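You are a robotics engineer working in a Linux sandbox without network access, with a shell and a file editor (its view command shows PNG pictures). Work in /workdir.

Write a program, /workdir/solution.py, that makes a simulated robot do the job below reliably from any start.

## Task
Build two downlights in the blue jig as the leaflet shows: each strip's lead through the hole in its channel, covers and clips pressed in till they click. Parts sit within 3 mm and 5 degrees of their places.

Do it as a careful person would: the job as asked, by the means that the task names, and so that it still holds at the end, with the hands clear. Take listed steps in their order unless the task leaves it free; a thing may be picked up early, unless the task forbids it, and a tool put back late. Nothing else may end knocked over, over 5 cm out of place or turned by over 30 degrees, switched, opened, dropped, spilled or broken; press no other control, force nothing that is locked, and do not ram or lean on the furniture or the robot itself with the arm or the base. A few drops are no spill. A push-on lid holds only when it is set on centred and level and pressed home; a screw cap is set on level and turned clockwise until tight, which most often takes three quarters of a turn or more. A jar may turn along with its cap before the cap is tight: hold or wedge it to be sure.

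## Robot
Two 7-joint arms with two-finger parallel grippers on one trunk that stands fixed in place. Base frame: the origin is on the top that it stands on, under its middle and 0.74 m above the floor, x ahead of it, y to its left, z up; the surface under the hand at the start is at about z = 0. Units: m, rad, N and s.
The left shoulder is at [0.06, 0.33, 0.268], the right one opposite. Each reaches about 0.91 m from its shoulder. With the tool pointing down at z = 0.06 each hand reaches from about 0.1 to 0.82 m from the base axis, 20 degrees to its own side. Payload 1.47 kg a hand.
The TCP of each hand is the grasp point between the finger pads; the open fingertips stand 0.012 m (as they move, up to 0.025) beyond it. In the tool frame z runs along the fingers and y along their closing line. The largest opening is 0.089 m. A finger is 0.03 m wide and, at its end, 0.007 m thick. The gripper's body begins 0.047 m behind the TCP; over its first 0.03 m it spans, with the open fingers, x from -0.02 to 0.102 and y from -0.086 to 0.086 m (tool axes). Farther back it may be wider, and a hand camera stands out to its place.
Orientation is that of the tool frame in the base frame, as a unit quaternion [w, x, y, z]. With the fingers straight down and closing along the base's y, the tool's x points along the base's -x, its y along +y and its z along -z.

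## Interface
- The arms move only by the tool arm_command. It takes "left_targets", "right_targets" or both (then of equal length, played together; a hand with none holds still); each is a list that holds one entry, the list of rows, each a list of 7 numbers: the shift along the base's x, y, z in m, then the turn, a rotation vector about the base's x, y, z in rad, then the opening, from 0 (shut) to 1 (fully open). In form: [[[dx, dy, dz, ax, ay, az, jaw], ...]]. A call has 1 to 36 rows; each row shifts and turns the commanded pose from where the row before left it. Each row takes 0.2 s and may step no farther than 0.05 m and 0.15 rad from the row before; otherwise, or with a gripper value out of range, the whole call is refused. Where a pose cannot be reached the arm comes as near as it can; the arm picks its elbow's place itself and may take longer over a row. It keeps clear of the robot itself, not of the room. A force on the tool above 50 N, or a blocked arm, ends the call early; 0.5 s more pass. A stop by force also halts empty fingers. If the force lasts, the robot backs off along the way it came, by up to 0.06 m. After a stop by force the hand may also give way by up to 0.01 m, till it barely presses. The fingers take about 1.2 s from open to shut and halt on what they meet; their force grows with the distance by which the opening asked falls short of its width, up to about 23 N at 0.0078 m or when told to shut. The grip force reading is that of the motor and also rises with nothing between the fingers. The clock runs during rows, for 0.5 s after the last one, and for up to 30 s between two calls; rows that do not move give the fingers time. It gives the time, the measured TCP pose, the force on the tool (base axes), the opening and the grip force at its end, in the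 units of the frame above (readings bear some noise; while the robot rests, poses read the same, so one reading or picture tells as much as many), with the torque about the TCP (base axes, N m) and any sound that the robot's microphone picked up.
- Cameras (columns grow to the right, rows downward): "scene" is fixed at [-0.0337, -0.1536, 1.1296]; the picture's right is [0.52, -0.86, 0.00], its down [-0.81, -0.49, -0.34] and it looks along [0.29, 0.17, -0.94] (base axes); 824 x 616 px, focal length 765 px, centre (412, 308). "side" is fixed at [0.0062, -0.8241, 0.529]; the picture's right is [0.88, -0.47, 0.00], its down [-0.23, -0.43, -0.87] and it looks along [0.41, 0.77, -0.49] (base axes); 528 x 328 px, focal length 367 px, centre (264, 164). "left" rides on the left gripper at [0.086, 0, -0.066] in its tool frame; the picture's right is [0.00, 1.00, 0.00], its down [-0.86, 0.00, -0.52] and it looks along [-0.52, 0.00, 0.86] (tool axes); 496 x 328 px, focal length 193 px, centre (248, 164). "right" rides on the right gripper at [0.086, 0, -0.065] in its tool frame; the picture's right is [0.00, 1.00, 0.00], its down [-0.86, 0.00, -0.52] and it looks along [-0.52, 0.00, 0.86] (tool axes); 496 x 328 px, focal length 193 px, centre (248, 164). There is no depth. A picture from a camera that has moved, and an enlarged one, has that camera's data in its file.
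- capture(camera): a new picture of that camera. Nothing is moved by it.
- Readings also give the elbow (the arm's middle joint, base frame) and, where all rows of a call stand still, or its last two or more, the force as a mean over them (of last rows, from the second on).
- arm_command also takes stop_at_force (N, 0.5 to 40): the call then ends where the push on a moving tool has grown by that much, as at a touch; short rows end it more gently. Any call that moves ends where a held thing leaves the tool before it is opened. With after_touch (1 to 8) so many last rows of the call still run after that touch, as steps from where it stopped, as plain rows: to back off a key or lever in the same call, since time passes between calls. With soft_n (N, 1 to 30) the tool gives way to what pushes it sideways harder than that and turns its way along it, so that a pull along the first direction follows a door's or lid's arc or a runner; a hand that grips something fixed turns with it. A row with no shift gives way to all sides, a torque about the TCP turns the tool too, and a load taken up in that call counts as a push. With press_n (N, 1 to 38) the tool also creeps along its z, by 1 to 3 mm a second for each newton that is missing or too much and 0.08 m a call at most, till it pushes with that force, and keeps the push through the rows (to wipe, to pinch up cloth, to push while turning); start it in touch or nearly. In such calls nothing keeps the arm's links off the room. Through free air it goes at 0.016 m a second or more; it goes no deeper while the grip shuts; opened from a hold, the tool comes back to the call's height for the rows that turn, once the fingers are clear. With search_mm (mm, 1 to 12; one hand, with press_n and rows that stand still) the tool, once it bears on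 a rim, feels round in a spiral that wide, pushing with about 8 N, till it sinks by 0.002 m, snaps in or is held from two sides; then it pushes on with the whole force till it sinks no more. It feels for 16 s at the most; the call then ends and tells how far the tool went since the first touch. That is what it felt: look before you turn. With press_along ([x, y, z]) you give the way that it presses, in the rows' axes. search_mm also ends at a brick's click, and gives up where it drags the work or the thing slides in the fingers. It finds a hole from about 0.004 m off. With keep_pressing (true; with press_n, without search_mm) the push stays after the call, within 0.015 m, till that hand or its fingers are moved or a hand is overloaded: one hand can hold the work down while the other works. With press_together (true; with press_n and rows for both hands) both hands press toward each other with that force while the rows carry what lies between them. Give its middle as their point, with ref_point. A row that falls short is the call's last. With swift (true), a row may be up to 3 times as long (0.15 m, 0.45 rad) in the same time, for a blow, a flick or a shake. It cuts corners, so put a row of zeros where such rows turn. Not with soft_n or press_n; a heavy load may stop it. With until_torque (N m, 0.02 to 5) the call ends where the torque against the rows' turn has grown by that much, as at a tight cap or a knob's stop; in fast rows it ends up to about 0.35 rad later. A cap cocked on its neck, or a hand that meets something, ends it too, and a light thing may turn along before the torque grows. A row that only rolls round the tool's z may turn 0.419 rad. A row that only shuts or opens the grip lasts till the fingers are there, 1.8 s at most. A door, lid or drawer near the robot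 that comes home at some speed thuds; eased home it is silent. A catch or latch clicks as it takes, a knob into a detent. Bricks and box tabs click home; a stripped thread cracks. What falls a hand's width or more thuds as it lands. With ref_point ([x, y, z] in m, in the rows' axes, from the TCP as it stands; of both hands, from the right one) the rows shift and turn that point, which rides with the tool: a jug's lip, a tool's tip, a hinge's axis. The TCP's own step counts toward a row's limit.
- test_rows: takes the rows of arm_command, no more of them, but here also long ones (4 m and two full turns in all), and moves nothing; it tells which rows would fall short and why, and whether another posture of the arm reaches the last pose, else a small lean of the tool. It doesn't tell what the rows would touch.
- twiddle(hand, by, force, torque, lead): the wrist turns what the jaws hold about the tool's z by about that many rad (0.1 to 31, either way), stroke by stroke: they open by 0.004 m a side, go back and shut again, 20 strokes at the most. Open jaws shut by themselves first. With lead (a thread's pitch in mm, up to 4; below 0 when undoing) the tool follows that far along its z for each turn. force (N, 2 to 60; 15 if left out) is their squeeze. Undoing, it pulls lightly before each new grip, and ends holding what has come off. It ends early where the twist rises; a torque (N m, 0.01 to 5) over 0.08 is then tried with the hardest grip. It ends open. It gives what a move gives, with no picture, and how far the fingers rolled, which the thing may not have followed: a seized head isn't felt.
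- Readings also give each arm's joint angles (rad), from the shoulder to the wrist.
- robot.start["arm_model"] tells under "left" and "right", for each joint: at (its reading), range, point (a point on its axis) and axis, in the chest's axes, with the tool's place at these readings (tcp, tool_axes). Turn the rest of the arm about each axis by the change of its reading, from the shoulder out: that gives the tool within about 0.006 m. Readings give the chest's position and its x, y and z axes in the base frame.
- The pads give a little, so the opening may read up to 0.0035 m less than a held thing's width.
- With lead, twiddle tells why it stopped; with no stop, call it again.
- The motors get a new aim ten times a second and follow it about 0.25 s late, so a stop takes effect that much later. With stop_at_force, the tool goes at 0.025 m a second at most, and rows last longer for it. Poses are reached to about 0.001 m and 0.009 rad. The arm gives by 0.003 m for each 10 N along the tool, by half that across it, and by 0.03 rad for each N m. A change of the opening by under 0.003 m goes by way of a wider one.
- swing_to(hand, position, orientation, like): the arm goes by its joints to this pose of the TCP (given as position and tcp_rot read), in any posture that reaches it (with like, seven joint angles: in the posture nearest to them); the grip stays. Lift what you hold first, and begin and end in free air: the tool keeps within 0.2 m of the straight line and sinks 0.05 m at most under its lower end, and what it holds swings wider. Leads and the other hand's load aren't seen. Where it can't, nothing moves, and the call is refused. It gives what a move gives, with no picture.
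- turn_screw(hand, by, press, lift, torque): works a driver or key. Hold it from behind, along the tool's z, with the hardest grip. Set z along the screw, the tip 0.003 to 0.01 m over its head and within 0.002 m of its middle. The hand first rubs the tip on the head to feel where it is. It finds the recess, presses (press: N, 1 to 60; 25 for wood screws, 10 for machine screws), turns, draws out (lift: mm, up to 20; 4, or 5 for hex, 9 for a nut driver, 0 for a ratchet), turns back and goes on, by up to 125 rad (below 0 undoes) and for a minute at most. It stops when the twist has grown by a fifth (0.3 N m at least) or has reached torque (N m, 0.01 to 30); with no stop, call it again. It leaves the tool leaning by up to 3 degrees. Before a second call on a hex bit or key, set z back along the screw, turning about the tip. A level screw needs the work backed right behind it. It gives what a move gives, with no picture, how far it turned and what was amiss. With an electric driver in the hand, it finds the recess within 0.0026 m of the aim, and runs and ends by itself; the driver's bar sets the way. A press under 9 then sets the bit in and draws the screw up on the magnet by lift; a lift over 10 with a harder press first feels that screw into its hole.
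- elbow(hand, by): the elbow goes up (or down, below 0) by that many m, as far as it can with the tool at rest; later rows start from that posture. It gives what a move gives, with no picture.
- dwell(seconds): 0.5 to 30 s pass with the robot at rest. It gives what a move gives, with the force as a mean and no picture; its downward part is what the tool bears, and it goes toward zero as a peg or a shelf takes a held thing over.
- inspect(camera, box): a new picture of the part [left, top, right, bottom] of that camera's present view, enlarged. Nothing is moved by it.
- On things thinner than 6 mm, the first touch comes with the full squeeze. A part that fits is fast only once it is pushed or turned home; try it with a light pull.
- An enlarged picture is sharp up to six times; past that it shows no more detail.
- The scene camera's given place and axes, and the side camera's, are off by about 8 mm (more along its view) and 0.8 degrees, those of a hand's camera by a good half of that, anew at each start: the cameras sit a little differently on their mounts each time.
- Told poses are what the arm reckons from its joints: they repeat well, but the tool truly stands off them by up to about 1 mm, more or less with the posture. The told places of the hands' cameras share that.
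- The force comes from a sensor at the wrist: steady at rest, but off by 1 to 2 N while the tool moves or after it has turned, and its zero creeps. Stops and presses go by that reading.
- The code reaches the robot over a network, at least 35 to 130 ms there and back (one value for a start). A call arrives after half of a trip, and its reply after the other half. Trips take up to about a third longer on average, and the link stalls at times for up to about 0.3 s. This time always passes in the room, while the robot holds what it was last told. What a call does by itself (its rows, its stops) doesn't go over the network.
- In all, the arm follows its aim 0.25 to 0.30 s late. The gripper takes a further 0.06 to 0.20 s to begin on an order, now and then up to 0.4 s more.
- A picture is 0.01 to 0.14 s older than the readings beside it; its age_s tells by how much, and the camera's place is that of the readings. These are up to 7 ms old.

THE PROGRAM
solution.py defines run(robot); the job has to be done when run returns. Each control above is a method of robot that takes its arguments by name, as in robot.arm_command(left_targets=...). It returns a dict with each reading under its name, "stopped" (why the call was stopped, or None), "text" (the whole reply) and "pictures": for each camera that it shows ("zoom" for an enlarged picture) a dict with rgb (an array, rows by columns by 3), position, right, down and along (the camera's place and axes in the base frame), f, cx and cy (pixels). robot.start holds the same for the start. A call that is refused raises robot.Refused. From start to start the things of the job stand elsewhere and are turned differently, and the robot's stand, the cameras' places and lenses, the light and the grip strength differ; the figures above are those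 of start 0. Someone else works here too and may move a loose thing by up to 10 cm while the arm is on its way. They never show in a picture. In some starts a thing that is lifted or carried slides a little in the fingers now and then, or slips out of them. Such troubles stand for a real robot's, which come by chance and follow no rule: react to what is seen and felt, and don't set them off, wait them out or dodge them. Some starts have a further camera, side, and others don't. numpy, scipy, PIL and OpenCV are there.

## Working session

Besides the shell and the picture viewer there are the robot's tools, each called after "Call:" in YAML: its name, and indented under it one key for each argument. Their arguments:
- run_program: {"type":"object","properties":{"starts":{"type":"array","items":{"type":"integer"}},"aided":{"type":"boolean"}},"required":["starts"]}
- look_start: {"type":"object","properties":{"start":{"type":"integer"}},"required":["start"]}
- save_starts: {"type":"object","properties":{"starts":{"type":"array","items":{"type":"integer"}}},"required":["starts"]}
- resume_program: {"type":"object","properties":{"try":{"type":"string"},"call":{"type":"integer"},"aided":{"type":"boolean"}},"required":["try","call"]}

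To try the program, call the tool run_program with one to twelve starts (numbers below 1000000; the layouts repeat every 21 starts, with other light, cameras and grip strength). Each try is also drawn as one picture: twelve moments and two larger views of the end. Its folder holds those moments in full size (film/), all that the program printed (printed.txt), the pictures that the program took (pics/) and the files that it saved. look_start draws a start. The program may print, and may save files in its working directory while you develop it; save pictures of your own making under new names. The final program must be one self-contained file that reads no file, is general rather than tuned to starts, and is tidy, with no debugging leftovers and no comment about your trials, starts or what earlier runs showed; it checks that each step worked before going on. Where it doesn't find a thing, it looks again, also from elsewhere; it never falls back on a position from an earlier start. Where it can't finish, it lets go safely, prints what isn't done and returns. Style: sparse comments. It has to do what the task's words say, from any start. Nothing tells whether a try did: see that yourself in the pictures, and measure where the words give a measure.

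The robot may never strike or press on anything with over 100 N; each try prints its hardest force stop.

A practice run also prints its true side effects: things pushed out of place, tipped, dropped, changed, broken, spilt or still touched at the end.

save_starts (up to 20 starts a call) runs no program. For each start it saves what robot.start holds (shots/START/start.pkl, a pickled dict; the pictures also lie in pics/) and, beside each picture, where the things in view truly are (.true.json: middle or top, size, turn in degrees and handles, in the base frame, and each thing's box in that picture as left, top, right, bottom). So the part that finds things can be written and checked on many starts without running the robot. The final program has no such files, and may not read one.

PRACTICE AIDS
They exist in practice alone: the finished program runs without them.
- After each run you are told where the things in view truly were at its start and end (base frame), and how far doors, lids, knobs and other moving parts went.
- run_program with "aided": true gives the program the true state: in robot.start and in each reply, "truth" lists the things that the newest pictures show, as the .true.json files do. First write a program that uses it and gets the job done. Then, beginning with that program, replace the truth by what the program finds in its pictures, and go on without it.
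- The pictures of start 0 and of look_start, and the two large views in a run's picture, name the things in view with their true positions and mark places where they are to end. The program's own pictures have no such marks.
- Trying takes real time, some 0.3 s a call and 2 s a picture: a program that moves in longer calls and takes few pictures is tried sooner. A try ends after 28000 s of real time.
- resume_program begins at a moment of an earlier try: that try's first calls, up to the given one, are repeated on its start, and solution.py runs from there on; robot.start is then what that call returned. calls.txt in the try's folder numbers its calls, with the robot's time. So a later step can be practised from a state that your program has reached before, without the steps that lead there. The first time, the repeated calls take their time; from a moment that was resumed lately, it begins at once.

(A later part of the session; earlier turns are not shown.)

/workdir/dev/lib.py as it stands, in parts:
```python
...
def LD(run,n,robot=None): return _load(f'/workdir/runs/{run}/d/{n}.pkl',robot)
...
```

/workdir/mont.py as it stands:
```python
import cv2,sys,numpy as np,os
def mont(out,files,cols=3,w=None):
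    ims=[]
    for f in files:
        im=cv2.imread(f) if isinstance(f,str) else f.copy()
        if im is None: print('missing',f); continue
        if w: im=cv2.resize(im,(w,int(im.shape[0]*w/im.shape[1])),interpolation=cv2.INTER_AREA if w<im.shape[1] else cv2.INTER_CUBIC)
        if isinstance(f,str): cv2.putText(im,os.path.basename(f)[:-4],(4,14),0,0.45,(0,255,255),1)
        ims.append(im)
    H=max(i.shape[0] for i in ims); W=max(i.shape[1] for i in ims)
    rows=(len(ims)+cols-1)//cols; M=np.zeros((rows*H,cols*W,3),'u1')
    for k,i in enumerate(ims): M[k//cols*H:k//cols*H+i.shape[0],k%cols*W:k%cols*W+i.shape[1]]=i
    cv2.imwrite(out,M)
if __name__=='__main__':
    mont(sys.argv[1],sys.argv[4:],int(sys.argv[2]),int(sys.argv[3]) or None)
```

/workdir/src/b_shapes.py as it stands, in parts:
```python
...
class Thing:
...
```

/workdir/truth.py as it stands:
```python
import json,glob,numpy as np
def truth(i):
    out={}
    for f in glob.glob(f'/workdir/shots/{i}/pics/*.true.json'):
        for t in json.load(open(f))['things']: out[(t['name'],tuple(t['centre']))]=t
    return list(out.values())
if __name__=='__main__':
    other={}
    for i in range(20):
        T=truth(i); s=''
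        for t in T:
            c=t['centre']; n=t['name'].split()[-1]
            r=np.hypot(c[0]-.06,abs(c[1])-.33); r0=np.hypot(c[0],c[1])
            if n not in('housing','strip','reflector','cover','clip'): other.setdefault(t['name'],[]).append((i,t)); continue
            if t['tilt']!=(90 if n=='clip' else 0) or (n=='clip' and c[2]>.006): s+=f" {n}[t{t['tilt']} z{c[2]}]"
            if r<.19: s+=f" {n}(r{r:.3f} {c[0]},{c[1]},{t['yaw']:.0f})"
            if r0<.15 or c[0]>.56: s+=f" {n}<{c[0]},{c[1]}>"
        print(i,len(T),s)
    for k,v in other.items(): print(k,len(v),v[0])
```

```bash
cd /workdir && cat src/g_*.py
```

```text
# ---------------------------------------------------------------- choosing grasps

class Grasp:
    """The tool's pose in a part's frame. Only a firm grasp is used to fit the part."""

    def __init__(self, tool, width, cost, firm):
        self.tool, self.width, self.cost, self.firm = tool, width, cost, firm


def grasp_family(shape, closing, approach, width, tips, tilts, cost=0.0, firm_below=0.0, per_degree=0.06):
    """Grasps across width mm. Each tip is (x, y, z, cost): where the fingers' end, or its leading corner, comes."""
    family, width = {}, width * MM
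    for (*tip, dear), tilt, twin, flip in itertools.product(tips, tilts, (pose(), HALF_TURN), (pose(), HALF_TURN)):
        frame = pose(np.array(tip) * MM, np.column_stack([cross(closing, approach), closing, approach]))
        tool = twin @ frame @ turn(EY, tilt * DEG) @ pose((np.sign(tilt) * 0.016, 0, -fingertip(width))) @ flip
        total = cost + dear + per_degree * abs(tilt)
        if hand_boxes(width + MM).at(tool).gap(shape.boxes) > 0:
            family[tuple(np.round(tool, 5).flat)] = Grasp(tool, width, total, total < firm_below)
    return list(family.values())


@functools.lru_cache
def grasps(shape):
    def along(y, z, places=(0, 15, 30, 45)):
        return [(x, y, z, 0.05 * x) for x in places] + [(-x, y, z, 0.05 * x) for x in places]

    tilts, few = (0, 12, -12, 25, -25, 40, -40, 55, -55), (0, 25, -25)
    families = {
        HOUSING: [(EY, -EZ, 20, along(0, 37, (0, 15, 25)), tilts, 0, 2),
                  (EY, EZ, 82, along(0, 16, (0, 30)), few, 2),
                  (EZ, -EY, 48, along(20, 24, (0, 45)), few, 2)],
        STRIP: [(EY, -EZ, 15, along(0, -6), (0,), 0, 2),
                (EY, -EZ, 15, along(0, -9), tilts[1:], 0, 2),
                (EZ, -EY, 1.6, along(-3, -0.8, (24, 36, 50)), tilts[:7], 1),
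                (EX, -EY, 7, [(0, -1, z, 0) for z in (-21, -27, -34, -42)], (0,), 4),
                (EX, -EY, 7, [(0, -1.5, -34, 0)], (-45, -25, 25, 45), 4),
                (EY, EZ, 5, [(0, 0, -28, 0)], few, 4)],
        REFLECTOR: [(EY, -EZ, 31, along(0, -6), (0,), 0, 2),
                    (EY, -EZ, 31, along(0, -10), tilts[1:], 0.3, 2),
                    (EY, EZ, 31, along(0, -2), few, 2),
                    (EZ, -EY, 21, along(-10, -10.5), few, 2)],
        COVER: [(EY, -EZ, 37, along(0, -6.5), tilts[:3], 0, 2),
                (EY, -EZ, 37, along(0, -12), tilts[3:], 1),
                (EY, EZ, 37, along(0, -1.5), few, 2),
                (EZ, -EY, 14, along(-5, -7), few, 2)],
        CLIP: [(EY, -EX, 20, [(-3.2, 0, z, 0.1 * abs(z - 4)) for z in (0, 4, 8, 12)], (-55, -62, -48, -69), 0, 9, 0),
               (EY, -EZ, 20, [(x, 0, z, 0.1 * z) for x in (0, 10) for z in (0, 7)], (0,), 0, 9),
               (EY, -EZ, 20, [(x, 0, 0, 0) for x in (-4, 0, 4)], (15, 30), 0, 9, 0.01),
               (EY, -EX, 20, [(x, 0, z, 0.05 * abs(z - 5) + 0.3 * (x + 3)) for x in (-3, -1) for z in (-13, -4, 5, 15, 24)],
                (0,), 1),
               (EY, -EX, 20, [(-3.2, 0, z, 0) for z in (-2, 5, 11)], (-10, 10, 25, 45), 1.5, 0, 0.02),
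               (EY, EZ, 20, [(0, 0, 10, 0)], (0, 25), 2),
               (EX, -EY, 9, [(0, y, z, 0.1 * y) for y in (-3, 3) for z in (-13, -1, 10)], few, 2.5),
               (EX, -EY, 5, [(0, y, 21, 0.1 * y) for y in (-3, 3)], (0,), 3),
               (EZ, -EX, 35, [(-3, y, 0, 0.05 * abs(y)) for y in (-10, 0, 10)], (0,), 4),
               (EZ, -EY, 35, [(x, -2, 0, 0.05 * abs(x)) for x in (-10, 0, 10)], (0, 25, -25, 45, -45), 4)]}
    return [grasp for family in families[shape] for grasp in grasp_family(shape, *family)]


class Visit:
    """A straight way of an arm from a hover to a goal, where it grips or lets go, and back."""

    def __init__(self, goal, back, opening, cost):
        self.goal, self.back, self.opening, self.cost = goal, back, opening, cost
        self.arm = self.grasp = self.hover = self.q = self.target = None

    def before(self, distance):
        return pose(self.back * distance) @ self.goal


def access(goal, width, solid, backs):
    """How the gripper alone can come to a goal and open there, or None."""
    solid = solid.near(goal[:3, 3], 0.26)
    if hand_boxes(width).at(goal).gap(solid, 0.002) < 0.6 * MM:
        return None
    for (spare, outside, cost), back in itertools.product(((7, 3, 0), (4.5, 2, 0.3), (3, 1, 1), (1.8, 0, 3)), backs):
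        widest = width + 2 * (spare + outside) * MM
        hand = Boxes.join([finger_boxes(widest, width), palm_boxes(widest).grown(3 * MM)]).at(goal)
        if hand.swept(back * 0.06).gap(solid, 0.002) > 0.6 * MM:
            tight = finger_boxes(width).at(raised(goal, 0.003)).gap(solid, 0.003)
            return Visit(goal, back, width + 2 * spare * MM, cost + 0.5 * (3 - tight / MM))
    return None


def reached(visit, arm, load, solid, other_q=None):
    """A copy of a visit with a hover and a posture for that arm, or None; load is in the tool's frame."""
    hand = Boxes.join([hand_boxes(visit.opening), load])
    space = arm.space(hand, other_q, solid)
    high = max(0.06, 0.115 - hand.at(visit.goal).lowest())
    clear = (visit.before(d) for d in (high, 0.05, high + 0.03) if hand.at(visit.before(d)).gap(space.solid) > 0.012
             and hand.at(visit.before(0.05)).swept(visit.back * (d - 0.05)).gap(space.solid, 0.002) > MM)
    for hover in itertools.islice(clear, 2):
        q = space.posture(hover, visit.goal)
        if q is not None:
            visit = copy.copy(visit)
            visit.arm, visit.hover, visit.q = arm, hover, q
            visit.cost += 0.1 * abs(q[6]) + 0.4 * abs(q[2]) + 0.3 * q[4] ** 2 + 2 * max(1.1 - q[3], q[3] - 2.8, 0)
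            return visit
    return None


def cheapest(options, work_out, limit=math.inf):
    """The cheapest visit that work_out makes of (least cost, *arguments) options, or None."""
    best = None
    for least, *arguments in sorted(options, key=lambda option: option[0]):
        if least > limit - 0.05:
            break
        visit = work_out(*arguments)
        if visit and visit.cost + least < limit:
            best, limit = visit, visit.cost + least
            best.cost = limit
    return best


class Target:
    """Where a part is to go: a pose in the frame of the thing that takes it, or on the bench."""

    def __init__(self, base, seat, cost=0.0):
        self.base, self.seat, self.cost = base, seat, cost

    @property
    def T(self):
        return self.base.T @ self.seat if self.base else self.seat

    def release(self, load, width):
        """The tool's pose for letting go; the fingers stay above a housing's channel."""
        goal = self.T @ inv(load.T)
        if self.base and self.base.shape is HOUSING and load.shape is not CLIP:
            short = 0.049 - finger_boxes(width).at(inv(self.base.T) @ goal).lowest()
            return raised(goal, np.clip(short, 0, {STRIP: 0.033, REFLECTOR: 0.013}.get(load.shape, 0.003)))
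        return goal


class Planner:
    """Plans for one thing among the others as they now stand."""

    def __init__(self, cell, thing, extra=Boxes.of()):
        self.cell, self.thing, self.shape = cell, thing, thing.shape
        self.solid = Boxes.join([cell.solid(thing), extra])

    def put(self, arm, held, width, targets):
        """The visit that sets the part, held at that pose in the tool's frame, on one of the targets."""
        load = Thing(self.shape, held)

        def work_out(target, goal):
            visit = access(goal, width, self.solid, [EZ])
            if visit:
                visit.target = target
                return reached(visit, arm, load.boxes, self.solid)
            return None

        options = []
        for target, twin in itertools.product(targets, (pose(), HALF_TURN)):
            shunned = self.cell.shunned(None, target.T) + self.cell.shunned(None, target.T @ HALF_TURN)
            target = Target(target.base, target.seat @ twin, target.cost + shunned)
            if (target.T @ inv(held))[2, 2] < -0.25:
                options.append((target.cost, target, target.release(load, width)))
        options = sorted(options, key=lambda option: option[0])[:48]
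        return next(filter(None, (cheapest(options[i:i + 4], work_out) for i in range(0, len(options), 4))), None)

    def pick(self, usable, firm=False, limit=math.inf, arms=None):
        """The cheapest visit that takes the part up with a grasp that is usable for that arm."""
        usable = functools.lru_cache(None)(usable)
        body, beside = self.thing.boxes, self.solid.near(self.thing.position, self.shape.radius + 0.05)

        def snags(back):
            return body.swept(back * 0.05).gap(beside, 0) < body.gap(beside, 0) - 0.002

        @functools.lru_cache(None)
        def way_in(grasp, lean):
            tip = pose(EZ * (fingertip(grasp.width) - 0.004))
            goal = self.thing.T @ grasp.tool @ tip @ turn(EX, lean * DEG) @ inv(tip)
            if goal[2, 2] > -0.3 or abs(goal[2, 1]) > 0.65:
                return None
            upward = unit(EZ - goal[2, 1] * goal[:3, 1])
            backs = sorted([upward, -goal[:3, 2]], key=snags)
            visit = access(goal, grasp.width + abs(lean) * 0.15 * MM, self.solid, backs)
            if visit:
                visit.cost += 4 * snags(visit.back)
            return visit

        def work_out(arm, grasp, lean):
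            visit = way_in(grasp, lean)
            visit = visit and reached(visit, arm, self.shape.boxes.at(inv(grasp.tool)), self.solid)
            if visit and usable(arm, grasp):
                visit.grasp = grasp
                return visit
            return None

        return cheapest([(grasp.cost + 0.15 * abs(lean) + self.cell.shunned(arm, self.thing.T @ grasp.tool),
                          arm, grasp, lean) for grasp in grasps(self.shape) if grasp.firm or not firm
                         for lean in (0, 8, -8, 16, -16) for arm in arms or self.cell.arms], work_out, limit)

    def move(self, targets, firm=False, limit=math.inf):
        """A pick after which the same hand can set the part on one of the targets."""
        return self.pick(lambda arm, grasp: self.put(arm, inv(grasp.tool), grasp.width, targets), firm, limit)

    def meeting(self, giver, held, width, targets):
        """The visits of giver and taker for passing the part to a grasp that suits one of the targets."""
        taker, first = giver.other, inv(held)
        leaving = hand_boxes(width + 0.012, width).at(first).swept(first[:3, 2] * -0.06)
        fitting = (grasp for grasp in sorted(grasps(self.shape), key=lambda grasp: grasp.cost)
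                   if grasp.firm and hand_boxes(grasp.width + 0.014, grasp.width).at(grasp.tool)
                   .swept(grasp.tool[:3, 2] * -0.06).gap(leaving) > 0.003
                   and self.put(taker, inv(grasp.tool), grasp.width, targets))
        for grasp in itertools.islice(fitting, 4):
            facing = pose(rotation=aligning(unit(first[:3, 2] - grasp.tool[:3, 2]), EY * -giver.side))
            turns = [turn(EZ, yaw * DEG) @ turn(EX, dip * DEG) @ turn(EY, roll * DEG) @ facing
                     for yaw in (0, 30, -30) for dip in (0, 20, -20) for roll in range(0, 360, 30)]
            turns.sort(key=lambda R: sum((R @ tool)[2, 2] - 0.3 * (R @ tool)[2, 0] for tool in (first, grasp.tool)))
            for height, R in itertools.product((0.17, 0.24), turns[:10]):
                T = pose((0.3, 0, height)) @ R
                give = reached(Visit(T @ first, -(T @ first)[:3, 2], width + 0.012, 0),
                               giver, self.shape.boxes.at(held), self.solid)
                if not give or hand_boxes(width).at(give.goal).gap(self.solid) < 0.015:
                    continue
                goal = T @ grasp.tool
                take = access(goal, grasp.width, self.solid, [-goal[:3, 2]])
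                take = take and reached(take, taker, Boxes.of(), self.solid, giver.chain.solve(give.goal, give.q))
                if take:
                    take.grasp = grasp
                    return give, take
        return None

    def press(self):
        """A visit of shut fingertips to the top of the part."""
        def work_out(arm, goal):
            visit = access(goal, 0.0, self.solid, [EZ])
            return visit and reached(visit, arm, Boxes.of(), self.solid)

        top = apply(self.thing.T, EZ * self.shape.corners[:, 2].max()) + EZ * fingertip(0)
        return cheapest([(100 * abs(shift), arm, flat(*top, yaw_of(self.thing.T) + yaw * DEG) @ pose(EX * shift)
                          @ FINGERS_DOWN) for arm in self.cell.arms for yaw in (0, 180, 90, 270)
                         for shift in (0, 0.008, -0.008)], work_out)

    def free_spots(self):
        """Clear places on the bench that the arms reach easily, with their costs."""
        cell = self.cell
        spots = np.array(list(itertools.product(np.arange(0.12, cell.high[0] - 0.12, 0.02),
                                                np.arange(cell.low[1] + 0.12, cell.high[1] - 0.16, 0.02), [0.01])))
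        room = self.solid.only(self.solid.centre[:, 2] > 0).distances(spots).min(0)
        stretch = np.min([np.linalg.norm((spots - arm.chain.shoulder)[:, :2], axis=1) for arm in cell.arms], 0)
        costs = (60 * np.maximum(self.shape.radius + 0.06 - room, 0) + 60 * np.maximum(np.abs(stretch - 0.39) - 0.1, 0)
                 + 2 * np.linalg.norm(spots - self.thing.position, axis=1))
        costs[room < 0.04] = math.inf
        for _ in range(6):
            best = costs.argmin()
            if costs[best] < math.inf:
                yield spots[best], costs[best]
            costs[np.linalg.norm(spots - spots[best], axis=1) < 0.1] = math.inf

    def on_bench(self, T, cost, body=None):
        """In a list, a target where the part, turned as in T, just touches the bench, if there is room."""
        body = body or self.shape.boxes
        T = raised(T, -body.at(T).lowest())
        return [Target(None, T, cost)] if body.at(raised(T, 0.016)).gap(self.solid) > 0.015 else []

    def parking(self, seats=None, rack=True):
        """Targets where the part rests, or falls from its edge to rest, so that it can be taken up firmly again."""
        def ready(T):
            later = copy.copy(self)
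            later.thing = Thing(self.shape, T)
            return later.move(seats, True, 3) if seats else later.pick(lambda arm, grasp: True, True, 3)

        slots = [Target(base, pose((0, y * MM, 0.0536))) for base in self.cell.things for y in (-72, 72, -24, 24)
                 if rack and base.shape is RACK and self.shape is STRIP]
        targets = [slot for slot in slots
                   if STRIP.boxes.at(slot.T).gap(self.cell.others(self.thing, slot.base)) > 0.008]
        rest = turn(EY, 90 * DEG) if self.shape is CLIP else pose()
        rolls = (0,) if self.shape in (HOUSING, STRIP) else (0, 30, -30, 55, -55)
        for spot, cost in self.free_spots():
            for yaw in range(0, 360 if self.shape is CLIP else 180, 45):
                frame = flat(*spot, yaw * DEG)
                if any(ready(target.T) for target in self.on_bench(frame @ rest, 0)):
                    for roll in rolls:
                        targets += self.on_bench(frame @ turn(EX, roll * DEG) @ rest, 5 + cost + 0.03 * abs(roll))
            if len(targets) >= 8 * len(rolls):
                break
        return targets

    def anywhere(self, held, width):
        """Targets for laying the part on the bench however it is held."""
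        body = Boxes.join([self.shape.boxes, finger_boxes(width).grown(2 * MM).at(inv(held))])
        return [target for spot, cost in self.free_spots() for yaw in (0, 60, -60, 120, -120)
                for target in self.on_bench(flat(*spot, yaw * DEG) @ FINGERS_DOWN @ held, cost, body)]
```

```bash
cd /workdir && cat src/h_*.py src/i_*.py
```

```text
# ---------------------------------------------------------------- taking, passing, setting down and pressing

# In mm: a part's seat in what takes it; how far above it the part is still clear; how far short of it it may stop.
SEATS = {HOUSING: (0, 65, 30), STRIP: (0, 26, 25.6), REFLECTOR: (0, 26, 47.3), COVER: (0, 26, 56), CLIP: (82, 0, 26.4)}
CLEAR_ABOVE = {HOUSING: 18, STRIP: 46, REFLECTOR: 28, COVER: 12, CLIP: 16}
STOP_SHORT = {HOUSING: 6, STRIP: 3.5, REFLECTOR: 9, COVER: 3, CLIP: 4}
NUDGES = ((0, 0), (0, 0), (2, 0), (-2, 0), (0, 1.5), (0, -1.5), (4, 0), (-4, 0))
SNAPPING = (COVER, CLIP)
UNMOVED = spread(0.1, 0.1)
SLID = spread((10, 0.1, 10), (0.1, 15, 0.1))
LEVEL = spread((20, 20, 0.05), (0.05, 0.05, 20))
TOUCH, BUMP = 3.5, 8


def locate_load(holder, picture, slack):
    """Fits a held part, which is taken to lie as it was gripped unless a slid pose fits clearly better."""
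    def fit(shift, angle, doubt, reach):
        pads = pose(EZ * (fingertip(holder.width) - 0.005))
        guess = holder.pose @ pads @ pose(np.multiply(shift, MM), rot(EY * angle * DEG)) @ inv(pads) @ holder.load.T
        return fit_pose(holder.load.shape, guess, [picture], doubt, reach, slack=slack, axes=holder.pose[:3, :3])

    kept = fit((0, 0, 0), 0, UNMOVED, 0.001)
    if kept.belief > 0.9:
        return kept
    slid = max((fit(shift, angle, SLID, 0.006) for shift, angle in (
        ((0, 0, 0), 0), ((0, 0, 4), 0), ((7, 0, 0), 0), ((-7, 0, 0), 0), ((0, 0, 0), 12), ((0, 0, 0), -12))),
        key=lambda fit: fit.belief)
    return slid if slid.belief > max(kept.belief + 0.12, 0.6) else kept


def check_load(arm):
    load = arm.load
    picture = arm.close_up(load.boxes.at(arm.pose).corners())
    fit = locate_load(arm, picture, 0.3 * MM)
    DEBUG("load", Thing(load.shape, arm.pose @ load.T), fit, picture, arm.pose)
    load.T = inv(arm.pose) @ fit.T


def sight(thing, arm, pictures):
    """Measures a thing that an arm is about to grip."""
    if arm.other.load:
        fit = locate_load(arm.other, pictures[-1], 0.7 * MM)
    else:
        reach = 0.007 / len(pictures)
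        fit = settle(thing.shape, thing.T, pictures, arm.cell.others(thing).grown(-MM), reach, 0.25 * MM)
    DEBUG("take", thing, fit, pictures[-1])
    if fit.belief < 0.75 * thing.belief and not arm.other.load:
        raise Setback(f"the {thing.shape.name} is not where it was seen")
    thing.T = fit.T


def take(thing, visit):
    """Grips a thing, after looking at it from the hover and again from close above."""
    arm, grasp, cell = visit.arm, visit.grasp, visit.arm.cell
    tool = inv(thing.T) @ visit.goal
    tips = finger_boxes(grasp.width).at(visit.goal).corners()
    depth = (thing.boxes.corners() @ visit.back).max() - (tips @ visit.back).min()

    def fail(why):
        cell.failures.append((arm, thing.T @ grasp.tool))
        arm.grip(visit.opening)
        raise Setback(f"the fingers {why} the {thing.shape.name}")

    arm.swing(visit.q, visit.hover)
    arm.grip(visit.opening)
    pictures = []
    for distance, step, still, force in ((min(depth + 0.012, 0.04), 0.005, 2, BUMP), (0, 0.003, 0, TOUCH)):
        pictures.append(arm.close_up(thing.boxes.corners()))
        sight(thing, arm, pictures)
        visit.goal = thing.T @ tool
        visit.goal = raised(visit.goal, max(MM - finger_boxes(grasp.width).at(visit.goal).lowest(), 0))
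        if (hand_boxes(visit.opening, grasp.width).at(visit.goal).gap(cell.solid(thing)) < -MM
                or apart(visit.goal, visit.hover)[1] > 15 * DEG):
            fail("have no room at")
        arm.glide(visit.before(distance), step, still, stop_at_force=force)
        if apart(arm.pose, visit.before(distance))[0] > 0.003:
            fail("did not get to")
    arm.grip(0)
    if not max(grasp.width - 0.004, 0.0007) < arm.opening < grasp.width + 0.003:
        fail("did not shut on")
    arm.load, arm.width = Thing(thing.shape, inv(grasp.tool)), grasp.width
    arm.load.T[[0, 2], 3] += (inv(arm.pose) @ thing.T - inv(tool))[[0, 2], 3]


def let_go(arm, opening):
    arm.load = None
    arm.grip(opening)


def pick_up(thing, visit):
    arm, cell = visit.arm, visit.arm.cell
    DEBUG("plan", thing, visit)
    cell.to_check, cell.clicked = [thing.position], False
    arm.other.park()
    take(thing, visit)
    if arm.glide(visit.before(0.02), 0.005, 0, stop_at_force=BUMP + 2):
        arm.glide(visit.goal, 0.003, 0, stop_at_force=TOUCH)
        let_go(arm, visit.opening)
        cell.failures.append((arm, thing.T @ visit.grasp.tool))
        raise Setback(f"the {thing.shape.name} is caught")
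    cell.things.remove(thing)
    cell.to_check = []
    arm.glide(visit.hover)
    check_load(arm)


def hand_over(giver, thing, targets):
    """Passes the held thing to the other arm, for setting it on one of the targets."""
    visits = Planner(giver.cell, thing).meeting(giver, giver.load.T, giver.width, targets)
    if not visits:
        raise Setback(f"no way to pass the {thing.shape.name} to the other hand")
    give, receive = visits
    giver.swing(give.q, give.hover)
    giver.glide(give.goal)
    thing.T = giver.pose @ giver.load.T
    receive.goal = thing.T @ receive.grasp.tool
    take(thing, receive)
    let_go(giver, give.opening)
    giver.glide(give.hover, 0.01, 0)
    giver.park()
    check_load(receive.arm)


def aim_at(visit, shape):
    """Measures the load and what is to take it, and returns how far above the goal the load is still clear."""
    arm, target, base = visit.arm, visit.target, visit.target.base
    check_load(arm)
    if base:
        picture = arm.close_up(base.boxes.corners())
        others = Boxes.join([arm.cell.others(base), arm.load.boxes.at(arm.pose)]).grown(1.5 * MM)
        fit = fit_pose(base.shape, base.T, [picture], LEVEL, 0.004, others, 0.15 * MM)
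        DEBUG("base", base, fit, picture)
        if fit.support > 0.6:
            base.T = fit.T
    visit.goal = target.release(arm.load, arm.width)
    if apart(visit.goal, visit.hover)[1] > 20 * DEG:
        raise Setback(f"the {shape.name} has turned in the fingers")
    return max(CLEAR_ABOVE[shape] * MM - (visit.goal @ arm.load.T - target.T)[2, 3], 0.005)


def lower(visit, shape):
    """Lowers the load till it is home, and tells whether it is. A clip is home only once it has clicked."""
    arm, cell = visit.arm, visit.arm.cell
    snaps = visit.target.base and shape in SNAPPING
    dropping = (visit.goal @ arm.load.T - visit.target.T)[2, 3] > 0.004
    beyond = 0.005 if snaps else 0 if dropping else 0.001
    arm.glide(visit.before(-beyond), 0.001 if snaps else 0.002, 0, stop_at_force=TOUCH)
    short = (arm.pose - visit.goal)[2, 3] / MM
    DEBUG("touch", (arm.pose - visit.goal)[:3, 3] / MM, cell.clicked)
    if snaps and not cell.clicked and abs(short) < STOP_SHORT[shape]:
        arm.glide(raised(arm.pose, -0.008), 0.001, 0, stop_at_force=BUMP)
    return cell.clicked or (short < STOP_SHORT[shape] and not (snaps and shape is CLIP))


def set_down(arm, thing, targets):
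    """Sets the held thing on one of the targets, feeling round for it if need be, and sees where it has come."""
    cell, shape = arm.cell, thing.shape
    visit = Planner(cell, thing).put(arm, arm.load.T, arm.width, targets)
    if not visit:
        raise Setback(f"no way to set the {shape.name} down")
    target = visit.target
    arm.swing(visit.q, visit.hover)
    cell.to_check.append(target.T[:3, 3])
    clear = aim_at(visit, shape)
    for x, y in NUDGES if target.base else NUDGES[:2]:
        if arm.glide(visit.before(clear), 0.005, stop_at_force=BUMP):
            break
        clear = aim_at(visit, shape)
        visit.goal = pose(target.T[:3, :3] @ [x, y, 0] * MM) @ visit.goal
        arm.glide(visit.before(clear), 0.005, 0, stop_at_force=BUMP)
        if lower(visit, shape):
            let_go(arm, visit.opening)
            break
    if arm.load:
        cell.failures.append((None, target.T))
        raise Setback(f"the {shape.name} did not go home")
    thing.T = target.T
    cell.things.append(thing)
    arm.glide(visit.before(0.02), 0.005, 0, stop_at_force=BUMP)
    arm.glide(visit.hover)
    picture, others = arm.close_up(thing.boxes.corners()), cell.others(thing).grown(-0.5 * MM)
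    if target.base:
        fit = fit_pose(shape, thing.T, [picture], LEVEL, 0.003, others, 0.4 * MM)
    else:
        fit = settle(shape, thing.T, [picture], others, 0.006, 0.3 * MM)
    DEBUG("placed", thing, fit, picture, target.T)
    if not cell.clicked:
        if fit.belief < (0.55 if target.base else 0.8):
            raise Setback(f"the {shape.name} is not seen where it was set down")
        thing.T, thing.belief = fit.T, fit.belief
    cell.to_check.pop()


def lay_down(arm):
    """Empties a hand over the clear bench; it may have caught its load again in an unknown way."""
    known = arm.load is not None
    if not known:
        arm.load, arm.width = Thing(Shape("part", Boxes.of((-60, 60, -25, 25, 10, 65))), pose()), arm.opening
    thing = Thing(arm.load.shape, arm.pose @ arm.load.T)
    planner = Planner(arm.cell, thing)
    visit = ((known and planner.put(arm, arm.load.T, arm.width, planner.parking(rack=False)))
             or planner.put(arm, arm.load.T, arm.width, planner.anywhere(arm.load.T, arm.width)))
    try:
        if visit:
            arm.other.park()
            arm.swing(visit.q, visit.hover)
    finally:
        above = arm.pose
        arm.load = None
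        fall = min(hand_boxes(arm.opening).at(above).lowest() - 0.003, 0.2)
        arm.glide(visit.goal if visit and known and arm.hover is not None else raised(above, -fall), 0.004, 0,
                  stop_at_force=TOUCH)
        arm.cell.to_check.append(arm.pose[:3, 3])
        arm.grip(arm.opening + 0.014)
        arm.glide(above)


def press(cell, thing):
    """Presses a seated cover or clip with the shut fingertips till it clicks."""
    visit = Planner(cell, thing).press()
    if not visit:
        raise Setback(f"no way to press the {thing.shape.name}")
    arm = visit.arm
    arm.other.park()
    arm.swing(visit.q, visit.hover)
    arm.grip(0)
    for along, force in ((0, 8), (30, 12), (-30, 12), (0, 25)) if thing.shape is COVER else ((0, 6), (0, 12)):
        goal = pose(thing.T[:3, 0] * along * MM) @ visit.goal
        if cell.clicked or arm.glide(raised(goal, 0.008), 0.005, 0, stop_at_force=BUMP):
            break
        arm.glide(raised(goal, -0.025), 0.001, 0, stop_at_force=force)
        DEBUG("pressed", (arm.pose - goal)[:3, 3] / MM, cell.clicked)
        arm.glide(raised(goal, 0.008), still=0)
    arm.glide(visit.hover)


# ---------------------------------------------------------------- the job

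def sits_on(thing, seat):
    offset = (inv(seat.T) @ thing.T)[:3, 3]
    angle = min(apart(thing.T @ twin, seat.T)[1] for twin in (pose(), HALF_TURN))
    return norm(offset[:2]) < 0.0032 and -0.005 < offset[2] < 0.003 and angle < (15 if thing.shape is CLIP else 6) * DEG


class Fitter:
    """Does the steps of the leaflet in their order."""

    def __init__(self, cell):
        self.cell = cell
        self.open_seats, self.pressed = {}, []

    def bring(self, thing, targets, firm=False, one_hand=True):
        """Brings a thing to one of the targets, with one hand or from hand to hand; tells if there was a way."""
        planner = Planner(self.cell, thing)
        visit = one_hand and planner.move(targets, firm)
        if visit:
            pick_up(thing, visit)
            set_down(visit.arm, thing, targets)
            return True
        visit = planner.pick(lambda arm, grasp: planner.meeting(arm, inv(grasp.tool), grasp.width, targets))
        if visit:
            pick_up(thing, visit)
            hand_over(visit.arm, thing, targets)
            set_down(visit.arm.other, thing, targets)
        return bool(visit)

    def set_aside(self, thing, seats=None):
        """Moves a thing to where it rests the right way up with room round it, or else just into the clear."""
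        planner = Planner(self.cell, thing)
        if self.bring(thing, planner.parking(seats)):
            return True
        visit = planner.pick(lambda arm, grasp: True)
        if visit:
            pick_up(thing, visit)
            lay_down(visit.arm)
        return bool(visit)

    def in_the_way(self, shape):
        """Loose things that lie over the open seats, or that the housings would shut in; the highest first."""
        room = Boxes.join(shape.boxes.at(seat.T) for seat in self.open_seats[shape])
        for thing in sorted(self.cell.loose(), key=lambda thing: -thing.position[2]):
            gap = thing.boxes.gap(room.swept(EZ * 0.05), 0.06)
            if gap < 0.006 or (shape is HOUSING and thing.shape is not HOUSING and gap < 0.03
                               and not Planner(self.cell, thing, room).pick(lambda arm, grasp: True, limit=4)):
                yield thing

    def secure(self, thing, seat):
        """Counts a thing on its seat as fitted, after pressing it if it has yet to click."""
        cell = self.cell
        if thing.shape in SNAPPING and not cell.clicked:
            cell.to_check = [thing.position]
            self.pressed.append(seat)
            press(cell, thing)
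            if not cell.clicked:
                raise Setback(f"the {thing.shape.name} did not click")
            cell.to_check = []
        cell.clicked = False
        cell.fitted.append(thing)
        self.open_seats[thing.shape].remove(seat)

    def advance(self, shape):
        """Does the next thing toward fitting a part of that shape."""
        cell, seats = self.cell, self.open_seats[shape]
        for thing, seat in itertools.product(cell.loose(shape), seats):
            if sits_on(thing, seat) and (cell.clicked or self.pressed.count(seat) < 2):
                return self.secure(thing, seat)
        candidates = cell.loose(shape)
        for thing in self.in_the_way(shape):
            if thing.shape is shape and Planner(cell, thing).pick(lambda arm, grasp: True):
                candidates = [thing]
                break
            if self.set_aside(thing):
                return None
        best = None
        for thing in candidates:
            visit = Planner(cell, thing).move(seats, True, best[1].cost if best else 5)
            best = (thing, visit) if visit else best
        if best:
            pick_up(*best)
            return set_down(best[1].arm, best[0], seats)
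        for thing in candidates:
            on_its_side = shape is STRIP and tilt_of(thing.T) > 40 * DEG
            if (on_its_side and self.bring(thing, seats, one_hand=False)) or self.set_aside(thing, seats):
                return None
        near = solids(candidates)
        for thing in sorted(cell.loose(), key=lambda thing: thing.boxes.gap(near, 0.04)):
            if thing not in candidates and thing.boxes.gap(near, 0.04) < 0.03 and self.set_aside(thing):
                return None
        cell.to_check = [thing.position for thing in candidates]
        raise Setback(f"no {shape.name} can be taken")

    def free_hands(self):
        """Draws both hands back and lays down what they hold."""
        arms = sorted(self.cell.arms, key=lambda arm: arm.load is not None)
        for arm in arms:
            if arm.hover is not None and apart(arm.pose, arm.hover)[0] > 0.005:
                arm.glide(arm.hover, 0.005, stop_at_force=2 * BUMP)
        for arm in arms:
            if arm.jaw == 0:
                arm.call(self.cell.robot.dwell, seconds=1)
                if arm.opening > 0.0007:
                    lay_down(arm)

    def take_stock(self, shape):
        """Looks at the places where something may have changed, and everywhere if a part is missing then."""
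        cell, seen = self.cell, []
        while cell.to_check:
            point = cell.to_check.pop()
            if all(norm((point - other)[:2]) > 0.08 for other in seen):
                seen.append(point)
                cell.look_round(point)
        if cell.missing() and (seen or not cell.loose(shape)):
            cell.look_everywhere()

    def fit_all(self, shape):
        cell = self.cell
        bases = [cell.jig] if shape is HOUSING else [thing for thing in cell.fitted if thing.shape is HOUSING]
        seats = self.open_seats.setdefault(
            shape, [Target(base, pose(np.array(SEATS[shape]) * [s, s, 1] * MM)) for base in bases for s in SIDES])
        for _ in range(30):
            if not seats:
                break
            DEBUG("checkpoint", self)
            try:
                self.free_hands()
                self.take_stock(shape)
                self.advance(shape)
            except Setback as setback:
                DEBUG("SETBACK", setback)
        return not seats

    def build(self):
        self.cell.explore()
        DEBUG("explored", self.cell)
        return all(self.fit_all(shape) for shape in PARTS)


def run(robot):
    cell = Cell(robot)
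    print("done" if Fitter(cell).build() else "not done")
    for arm in cell.arms:
        arm.park()
```

```bash
cd /workdir && cat dev/fake.py dev/prelude.py dev/lib.py build.py show.py dev/ed.py
```

```text
# kinematic stand-in for planner checks
exec(open('/workdir/dev/lib.py').read())
class Fake:
    class Refused(Exception): pass
    def __init__(s,i):
        s.start=START(i); s.s=dict(s.start,text='',stopped=None); s.ch={h:Chain(s.start,h) for h in HANDS}; s.swings=0
    def set(s,h,q):
        T=s.ch[h].forward(q)[0]; s.s=dict(s.s,**{h+'_position':T[:3,3],h+'_tcp_rot':to_quaternion(T[:3,:3]),h+'_joint angles':q}); return s.s
    def swing_to(s,hand,position,orientation,like): s.swings+=1; return s.set(hand,np.array(like))
    def dwell(s,seconds): return s.s
    def arm_command(s,**k):
        h='left' if 'left_targets' in k else 'right'; R=np.array(k[h+'_targets'][0]); q=np.array(s.s[h+'_joint angles']); T=s.ch[h].forward(q)[0]; d=R.sum(0)
        q2=s.ch[h].solve(pose(T[:3,3]+d[:3],rot(d[3:6])@T[:3,:3]),q)
        if q2 is None: print('   ROW FAIL',q); q2=q
        s.s[h+'_gripper_width']=R[-1,6]*FULL_OPENING or s.w[h]
        return s.set(h,q2)
class FF:
    def __init__(s,T): s.T=T; s.support=s.belief=1; s.count=99
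def fit_pose(shape,guess,*a,**k): return FF(guess)
settle=fit_pose
Arm.close_up=lambda *a,**k:None
_take=take
def take(thing,visit):
    visit.arm.robot.w[visit.arm.name]=visit.grasp.width
    OUT.append(f"{thing.shape.name[:2]}{visit.arm.name[0].upper()}{visit.cost:.1f}"+('' if visit.grasp.firm else f'w{visit.grasp.width*1000:.0f}')); _take(thing,visit)
_lower=lower
def lower(visit,shape):
    _lower(visit,shape); b=visit.target.base
    visit.arm.cell.clicked=bool(b and shape in SNAPPING)
    if not b or b.shape is RACK: OUT[-1]+='>aside'
    if not b:
        T=visit.target.T; up=max((T[:3,:3]@u for u in shape.rests[:2 if shape is CLIP else 1]),key=lambda u:u[2]); T=pose(T[:3,3],aligning(up,EZ)@T[:3,:3]); visit.target.seat=raised(T,-shape.boxes.at(T).lowest())
    return True
def DEBUG(*a):
    if a[0]=='SETBACK': OUT.append(str(a[1])); raise KeyboardInterrupt
W=pickle.load(open('/workdir/dev/worlds.pkl','rb')); SH={s.name:s for s in (JIG,RACK,HOLDER,LEAFLET,*PARTS)}
def world(s):
    r=Fake(s%21 if s%21<20 else 0); r.w={}; c=Cell(r); c.low,c.high,th=W[s]
    c.things+=[Thing(SH.get(n) or Shape(n,Boxes(h*[0,0,1],np.eye(3)[None],h)),T) for n,T,h in th if n!='stand']; c.jig=c.things[1]; c.choose_rests(); c.explore=lambda:None
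    return c
if __name__=='__main__':
  for s in list(map(int,sys.argv[1:])) or W:
    OUT=[]; c=world(s); t0=time.time()
    try: Fitter(c).build()
    except KeyboardInterrupt: pass
    print(s%21,round(time.time()-t0),'s',c.robot.swings,' '.join(OUT),flush=True)

# ================= dev only
import os, pickle, time, traceback, io
np.set_printoptions(precision=1, suppress=True, linewidth=200, legacy="1.25")
_LOG = None
_N = [0, 0, 0.0]
_SH = {s.name: s for s in (JIG, RACK, HOLDER, LEAFLET, *PARTS)}
def log(*a):
    print(f"[{_N[0]} {_N[2]:.0f}s]", *a, file=_LOG, flush=True)
def qs(q):
    return "q=" + ",".join(f"{v:.2f}" for v in q)
def ps(T):
    return f"{T[:3,3]/MM} yaw {yaw_of(T)/DEG:.1f} tilt {tilt_of(T)/DEG:.1f}"
def ds(A, B):
    return f"d={(A-B)[:3,3]/MM} r={rotvec(A[:3,:3]@B[:3,:3].T)/DEG}"
class _P(pickle.Pickler):
    def persistent_id(s, o):
        if isinstance(o, Logged): return "robot"
        if isinstance(o, Shape) and o.name in _SH: return o.name
        if isinstance(o, type) and globals().get(o.__name__) is o: return "class " + o.__name__
def _dump(o, f):
    with open(f, "wb") as h: _P(h).dump(o)
def _load(f, robot=None):
    u = pickle.Unpickler(open(f, "rb"))
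    u.persistent_load = lambda k: robot if k == "robot" else globals()[k[6:]] if k.startswith("class ") else _SH[k]
    return u.load()
_CELL = [None]
def DEBUG(tag, *a):
    if tag in ("take", "load", "base", "placed", "seen"):
        thing, fit, picture = a[:3]
        _N[1] += 1
        extra = ""
        if tag == "load":
            R = a[3][:3, :3]
            extra = f"tool d={(fit.T-thing.T)[:3,3]@R/MM} r={rotvec(fit.T[:3,:3]@thing.T[:3,:3].T)@R/DEG}"
        log(f"{tag} #{_N[1]} {thing.shape.name} bel {fit.belief:.2f} sup {fit.support:.2f} n {fit.count}", extra or ds(fit.T, thing.T), "" if extra else ps(fit.T))
        _dump(dict(tag=tag, shape=thing.shape, guess=thing.T, T=fit.T, picture=picture, rest=a[3:], things=[t for t in _CELL[0].things if t is not thing]), f"d/{_N[1]}.pkl")
    elif tag == "plan":
        t, v = a
        log("PLAN", t.shape.name, ps(t.T), v.arm.name, f"cost {v.cost:.1f} width {v.grasp.width/MM:.0f} open {v.opening/MM:.0f} tooltilt {180-tilt_of(v.goal)/DEG:.0f} at {v.grasp.tool[:3,3]/MM}")
    elif tag == "explored":
        c = a[0]
        log("bench", c.low / MM, c.high / MM, [x.correction[:3, 3] / MM for x in c.arms], "missing", [s.name for s in c.missing()])
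        for t in c.things: log("   ", t.shape.name, ps(t.T))
    elif tag == "checkpoint":
        _CELL[0] = a[0].cell
        _dump((a[0], a[0].cell.robot.start), f"d/ck{_N[0]}.pkl")
    elif tag == "update":
        _N[1] += 1
        log(f"update #{_N[1]}", len(a[1]), "pictures")
        _dump(dict(things=a[0].things, low=a[0].low, high=a[0].high, pictures=a[1]), f"d/{_N[1]}.pkl")
    elif tag in _SH:
        pass
    else:
        log(tag, *a)
        if tag == "SETBACK": print(_N[0], str(a[0])[:70])
class Logged:
    def __init__(s, r): s.r, s.start, s.Refused = r, r.start, r.Refused
    def __getattr__(s, name):
        def f(**k):
            try: r = getattr(s.r, name)(**k)
            except s.Refused as e:
                log("  REFUSED", name, str(e)[:100], "to", qs(k.get("like", []))); _N[0] += REFUSED_COUNTS; raise
            _N[0] += 1
            _N[2] = r.get("time_s", _N[2])
            h = k.get("hand") or ("left" if "left_targets" in k else "right" if "right_targets" in k else None)
            heard = [l for l in r["text"].split("\n") if name != "inspect" and not l.startswith(("left", "right", "time_s", "chest", "stopped"))]
            if h:
                o = {a: b for a, b in k.items() if a not in ("hand", "left_targets", "right_targets", "like", "orientation", "position")}
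                R = np.zeros((1, 7))
                if name == "arm_command":
                    R = np.array(k[h + "_targets"][0]); o["rows"] = f"{len(R)} {R.sum(0)[:3]/MM} jaw {R[-1,6]*88.9:.1f}"
                log("  .", name[:5], h[0], o or "", np.array(r[h + "_position"]) / MM, "F", np.array(r[h + "_wrist_force"]), f"w {r[h+'_gripper_width']/MM:.1f}", ("STOP " + r["stopped"][11:18] + r["stopped"].split(":")[-1][:45]) if r["stopped"] else "", qs(r[h + "_joint angles"]) if name == "swing_to" or abs(R.sum(0)[:3]).max() > 0.04 else "")
            if heard: log("HEARD", heard, r.get("heard"))
            return r
        return f
REFUSED_COUNTS = 0
_run = run
def run(robot):
    global _LOG, Cell, Fitter
    _LOG = open("log.txt", "w"); os.makedirs("d", exist_ok=True)
    robot = Logged(robot); t0 = time.time()
    try:
        if RESUME:
            now = robot.start
            fitter, robot.start = _load(RESUME, robot)
            _N[0] = int(RESUME.split("ck")[-1][:-4])
            fresh = Fitter(Cell(robot))
            for old, new in [(fitter, fresh), (fitter.cell, fresh.cell), *zip(fitter.cell.arms, fresh.cell.arms)]:
                for k, v in vars(new).items(): vars(old).setdefault(k, v)
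            _CELL[0] = fitter.cell
            Cell.explore = lambda s: None
            if EXPERIMENT: return EXPERIMENT(fitter)
            _C, _F = Cell, Fitter
            def Cell(r):
                global Cell
                Cell = _C; return fitter.cell
            def Fitter(c):
                global Fitter
                Fitter = _F; return fitter
        _run(robot)
    except Exception:
        log(traceback.format_exc()); print(traceback.format_exc()[-300:])
    finally:
        log("END real", round(time.time() - t0), "cpu", round(time.process_time()))
EXPERIMENT = None
import glob,pickle,sys,time
sys.path.insert(0,'/workdir')
for _f in sorted(glob.glob('/workdir/src/*.py')): exec(compile(open(_f).read(),_f,'exec'))
from mont import mont
from truth import truth
np.set_printoptions(precision=4,suppress=True,linewidth=170,legacy="1.25")
def START(i): return pickle.load(open(f'/workdir/shots/{i}/start.pkl','rb'))
def DATA(s): return pickle.load(open(f'/workdir/runs/005_start{s}/data.pkl','rb'))
S5=[21,23,25,26,27,28,30,32,33,36,37,38]
def screen(d): return Boxes.join([palm_boxes(.089),finger_boxes(.089)]).at(d['tool'])
def stitched(s):
    CAL=pickle.load(open('/workdir/dev/cal5.pkl','rb'))[s]; D=[d for d in DATA(s) if d['tag']=='survey']; out=[]
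    for i in range(0,len(D),4):
        t=[d['shot'] for d in D[i:i+4]]
        sh=dict(t[0],rgb=np.vstack([np.hstack([t[0]['rgb'],t[1]['rgb']]),np.hstack([t[2]['rgb'],t[3]['rgb']])]))
        p=Picture(sh,CAL[D[i]['hand']],screen(D[i])); p.d=D[i]; out.append(p)
    return out,CAL['jigleft']
def DEBUG(*a): pass
def draw(p,things,box=False):
    im=np.clip(p.rgb,0,255).astype('u1')[...,::-1].copy()
    for t in things:
        if box or not t.shape.outlines:
            for c in t.boxes.corners().reshape(-1,8,3):
                if (p.local(c)[:,2]>0.01).all():
                    u=(p.project(c)*16).astype(int)
                    for i in range(8):
                        for k in (1,2,4):
                            if not i&k: cv2.line(im,tuple(u[i].tolist()),tuple(u[i|k].tolist()),(0,255,255),1,cv2.LINE_AA,4)
        else:
            for u in p.project(outline_points(t.shape,t.T,p,p.screen)[0]): cv2.circle(im,(int(u[0]*16),int(u[1]*16)),10,(255,0,255),-1,cv2.LINE_AA,4)
    return im
def centre(t): c=t.shape.corners; return apply(t.T,(c.min(0)+c.max(0))/2)
def alltruth(s):
    T={}
    for d in DATA(s):
        for t in d['truth'] or []: T[(t['name'],tuple(np.round(t['centre'],2)))]=t
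    return list(T.values())
def crop(p,pts,things=(),w=480,border=15,box=False):
    q=p.around(np.array(pts),border); lo=(p.middle-q.middle).round().astype(int); k=w/max(q.size)
    q.rgb=cv2.resize(p.rgb[lo[1]:lo[1]+q.size[1],lo[0]:lo[0]+q.size[0]],None,fx=k,fy=k,interpolation=cv2.INTER_CUBIC); q.f=p.f*k; q.middle=(q.middle+.5)*k-.5; q.size=np.array(q.rgb.shape[1::-1])
    return draw(q,things,box)
_p=open('/workdir/dev/prelude.py').read(); exec(_p[_p.index('_SH ='):_p.index('_CELL = ')])
def LD(run,n,robot=None): return _load(f'/workdir/runs/{run}/d/{n}.pkl',robot)
def shown(run,n,w=480,border=25,guess=False):
    d=LD(run,n); t=Thing(d['shape'],d['guess' if guess else 'T']); im=crop(d['picture'],t.boxes.corners(),[t],w,border)
    cv2.putText(im,f"{run[-8:]} #{n} {d['tag']}",(3,14),0,.5,(0,255,255),1); return im
def sheet(ims,out,cols=3):
    H=max(i.shape[0] for i in ims); W_=max(i.shape[1] for i in ims); rows=-(-len(ims)//cols); S=np.zeros((rows*H,cols*W_,3),'u1')
    for k,i in enumerate(ims): S[k//cols*H:k//cols*H+i.shape[0],k%cols*W_:k%cols*W_+i.shape[1]]=i
    cv2.imwrite(out,S)
def warp(p,point,span=.06,n=600):
    """picture re-centred and re-scaled about a world point (same camera axes)"""
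    q=copy.copy(p); z=p.local(point)[2]; q.f=n*z/span; k=q.f/p.f; u=p.project(point)
    q.rgb=cv2.warpAffine(p.rgb,np.array([[k,0,n/2-k*u[0]],[0,k,n/2-k*u[1]]]),(n,n),flags=cv2.INTER_CUBIC); q.middle=k*(p.middle-u)+n/2; q.size=np.array([n,n]); return q
"""build.py final | dev [checkpoint.pkl [experiment.py]]"""
import glob,sys,os
s=''.join(open(f).read() for f in sorted(glob.glob('/workdir/src/*.py')))
if sys.argv[1]=='final':
    s=''.join(l for l in s.splitlines(True) if not l.strip().startswith('DEBUG('))
    assert 'DEBUG' not in s
else:
    s+=open('/workdir/dev/prelude.py').read()+f"RESUME = {os.path.abspath(sys.argv[2]) if len(sys.argv)>2 and sys.argv[2] else None!r}\n"
    if len(sys.argv)>3: s+=open(sys.argv[3]).read()
compile(s,'solution.py','exec'); open('/workdir/solution.py','w').write(s); print(len(s.splitlines()),'lines')
"""show.py run n n n ... -> v/s.png (prefix g = guess, f = full picture)"""
exec(open('/workdir/dev/lib.py').read())
ims=[]
for a in sys.argv[1:]:
    if '_' in a: run=a
    else: ims.append(shown(run,a.lstrip('gf'),border=500 if 'f' in a else 25,guess='g' in a))
sheet(ims,'/workdir/v/s.png',min(3,len(ims)))
def ed(name,*pairs):
    import glob
    f,=glob.glob(f'/workdir/src/{name}*.py'); s=open(f).read()
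    for a,b in zip(pairs[::2],pairs[1::2]):
        assert s.count(a)==1,(s.count(a),a)
        s=s.replace(a,b)
    open(f,'w').write(s)
```

View /workdir/start0/pics/000_scene.png

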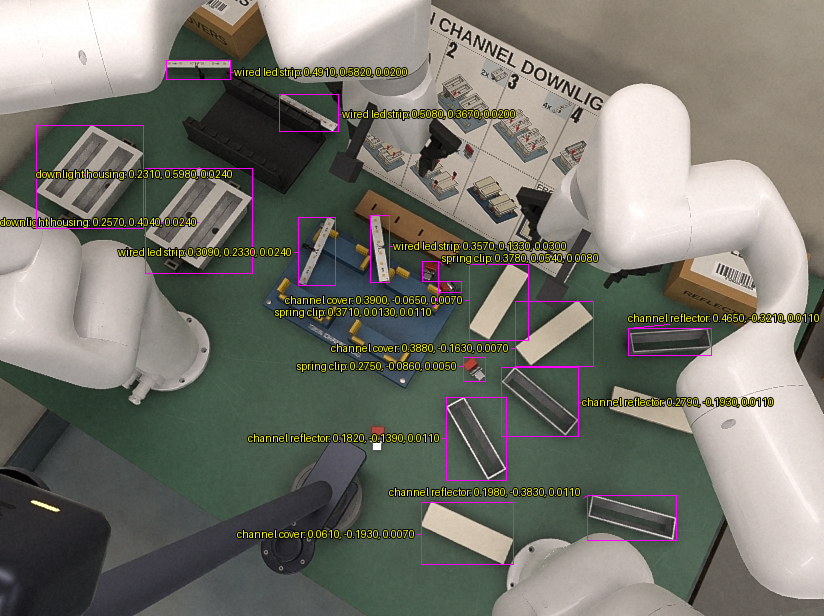

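```bash
cd /workdir && cat /tmp/x1.py; ls runs; ls v | head -50; df -h . | tail -1
```

```text
_D=DEBUG; _S=[0,0]
def DEBUG(tag,*a):
    _D(tag,*a)
    if tag=='SETBACK':
        _S[0]+=1
        if _S[0]>=3: raise RuntimeError('enough')
    if tag=='checkpoint' and CLIP in a[0].open_seats:
        _S[1]+=1
        if _S[1]>2: raise RuntimeError('enough')
002_start1
003_start1
003_start2
003_start3
003_start4
004_start1
005_start21
005_start23
005_start25
005_start26
005_start27
005_start28
005_start30
005_start32
005_start33
005_start36
005_start37
005_start38
006_start2
006_start37
006_start4
007_start4
008_start4
009_start4
010_start4
a.png
b.png
m0.png
m12.png
m16.png
m4.png
m8.png
o12.png
o4.png
s.png
/dev/vda        252G  2.7G   79G   4% /
```

```bash
cd /workdir && cat > /tmp/x1.py <<'E'
_D=DEBUG; _S=[0,0]
Thing.belief=0.8
def DEBUG(tag,*a):
    _D(tag,*a)
    if tag=='SETBACK':
        _S[0]+=1
        if _S[0]>=3: raise RuntimeError('enough')
E
python3 - <<'E'
exec(open('/workdir/dev/lib.py').read())
f,st=LD('008_start4','ck460')
print(vars(f).keys(), vars(f.cell).keys(), {k.name:len(v) for k,v in f.open_seats.items()})
for t in f.cell.things: print(t.shape.name, t.position, t in f.cell.fitted)
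E
python3 build.py dev runs/008_start4/d/ck460.pkl /tmp/x1.py
```

```text
dict_keys(['cell', 'open_seats', 'at_hand']) dict_keys(['robot', 'state', 'random', 'arms', 'stand', 'low', 'high', 'things', 'fitted', 'unseen', 'failures', 'jig']) {'housing': 0, 'strip': 0, 'reflector': 0, 'cover': 0, 'clip': 4}
stand [0. 0. 0.] False
jig [ 0.3313  0.1685 -0.    ] False
rack [ 0.4908  0.4575 -0.    ] False
clip holder [0.4765 0.1701 0.    ] False
leaflet [0.5362 0.0881 0.    ] False
carton [ 0.6612 -0.3219  0.    ] False
carton [0.6692 0.6801 0.    ] False
clip [0.5153 0.1623 0.0045] False
clip [0.4198 0.261  0.013 ] False
clip [0.6257 0.4695 0.0045] False
clip [ 0.38   -0.3569  0.0045] False
housing [0.3312 0.2355 0.0298] True
housing [0.3317 0.1049 0.0299] True
strip [0.3311 0.2087 0.0552] True
strip [0.331  0.2601 0.055 ] True
strip [0.3314 0.1295 0.0552] True
strip [0.3315 0.0775 0.0551] True
reflector [0.3313 0.2075 0.0765] True
reflector [0.3313 0.2598 0.0765] True
reflector [0.3313 0.1294 0.0766] True
reflector [0.3314 0.0789 0.0764] True
cover [0.3318 0.2092 0.0859] True
cover [0.3319 0.0793 0.0858] True
cover [0.3315 0.1309 0.0859] True
cover [0.3311 0.2615 0.0858] True
2076 lines
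```

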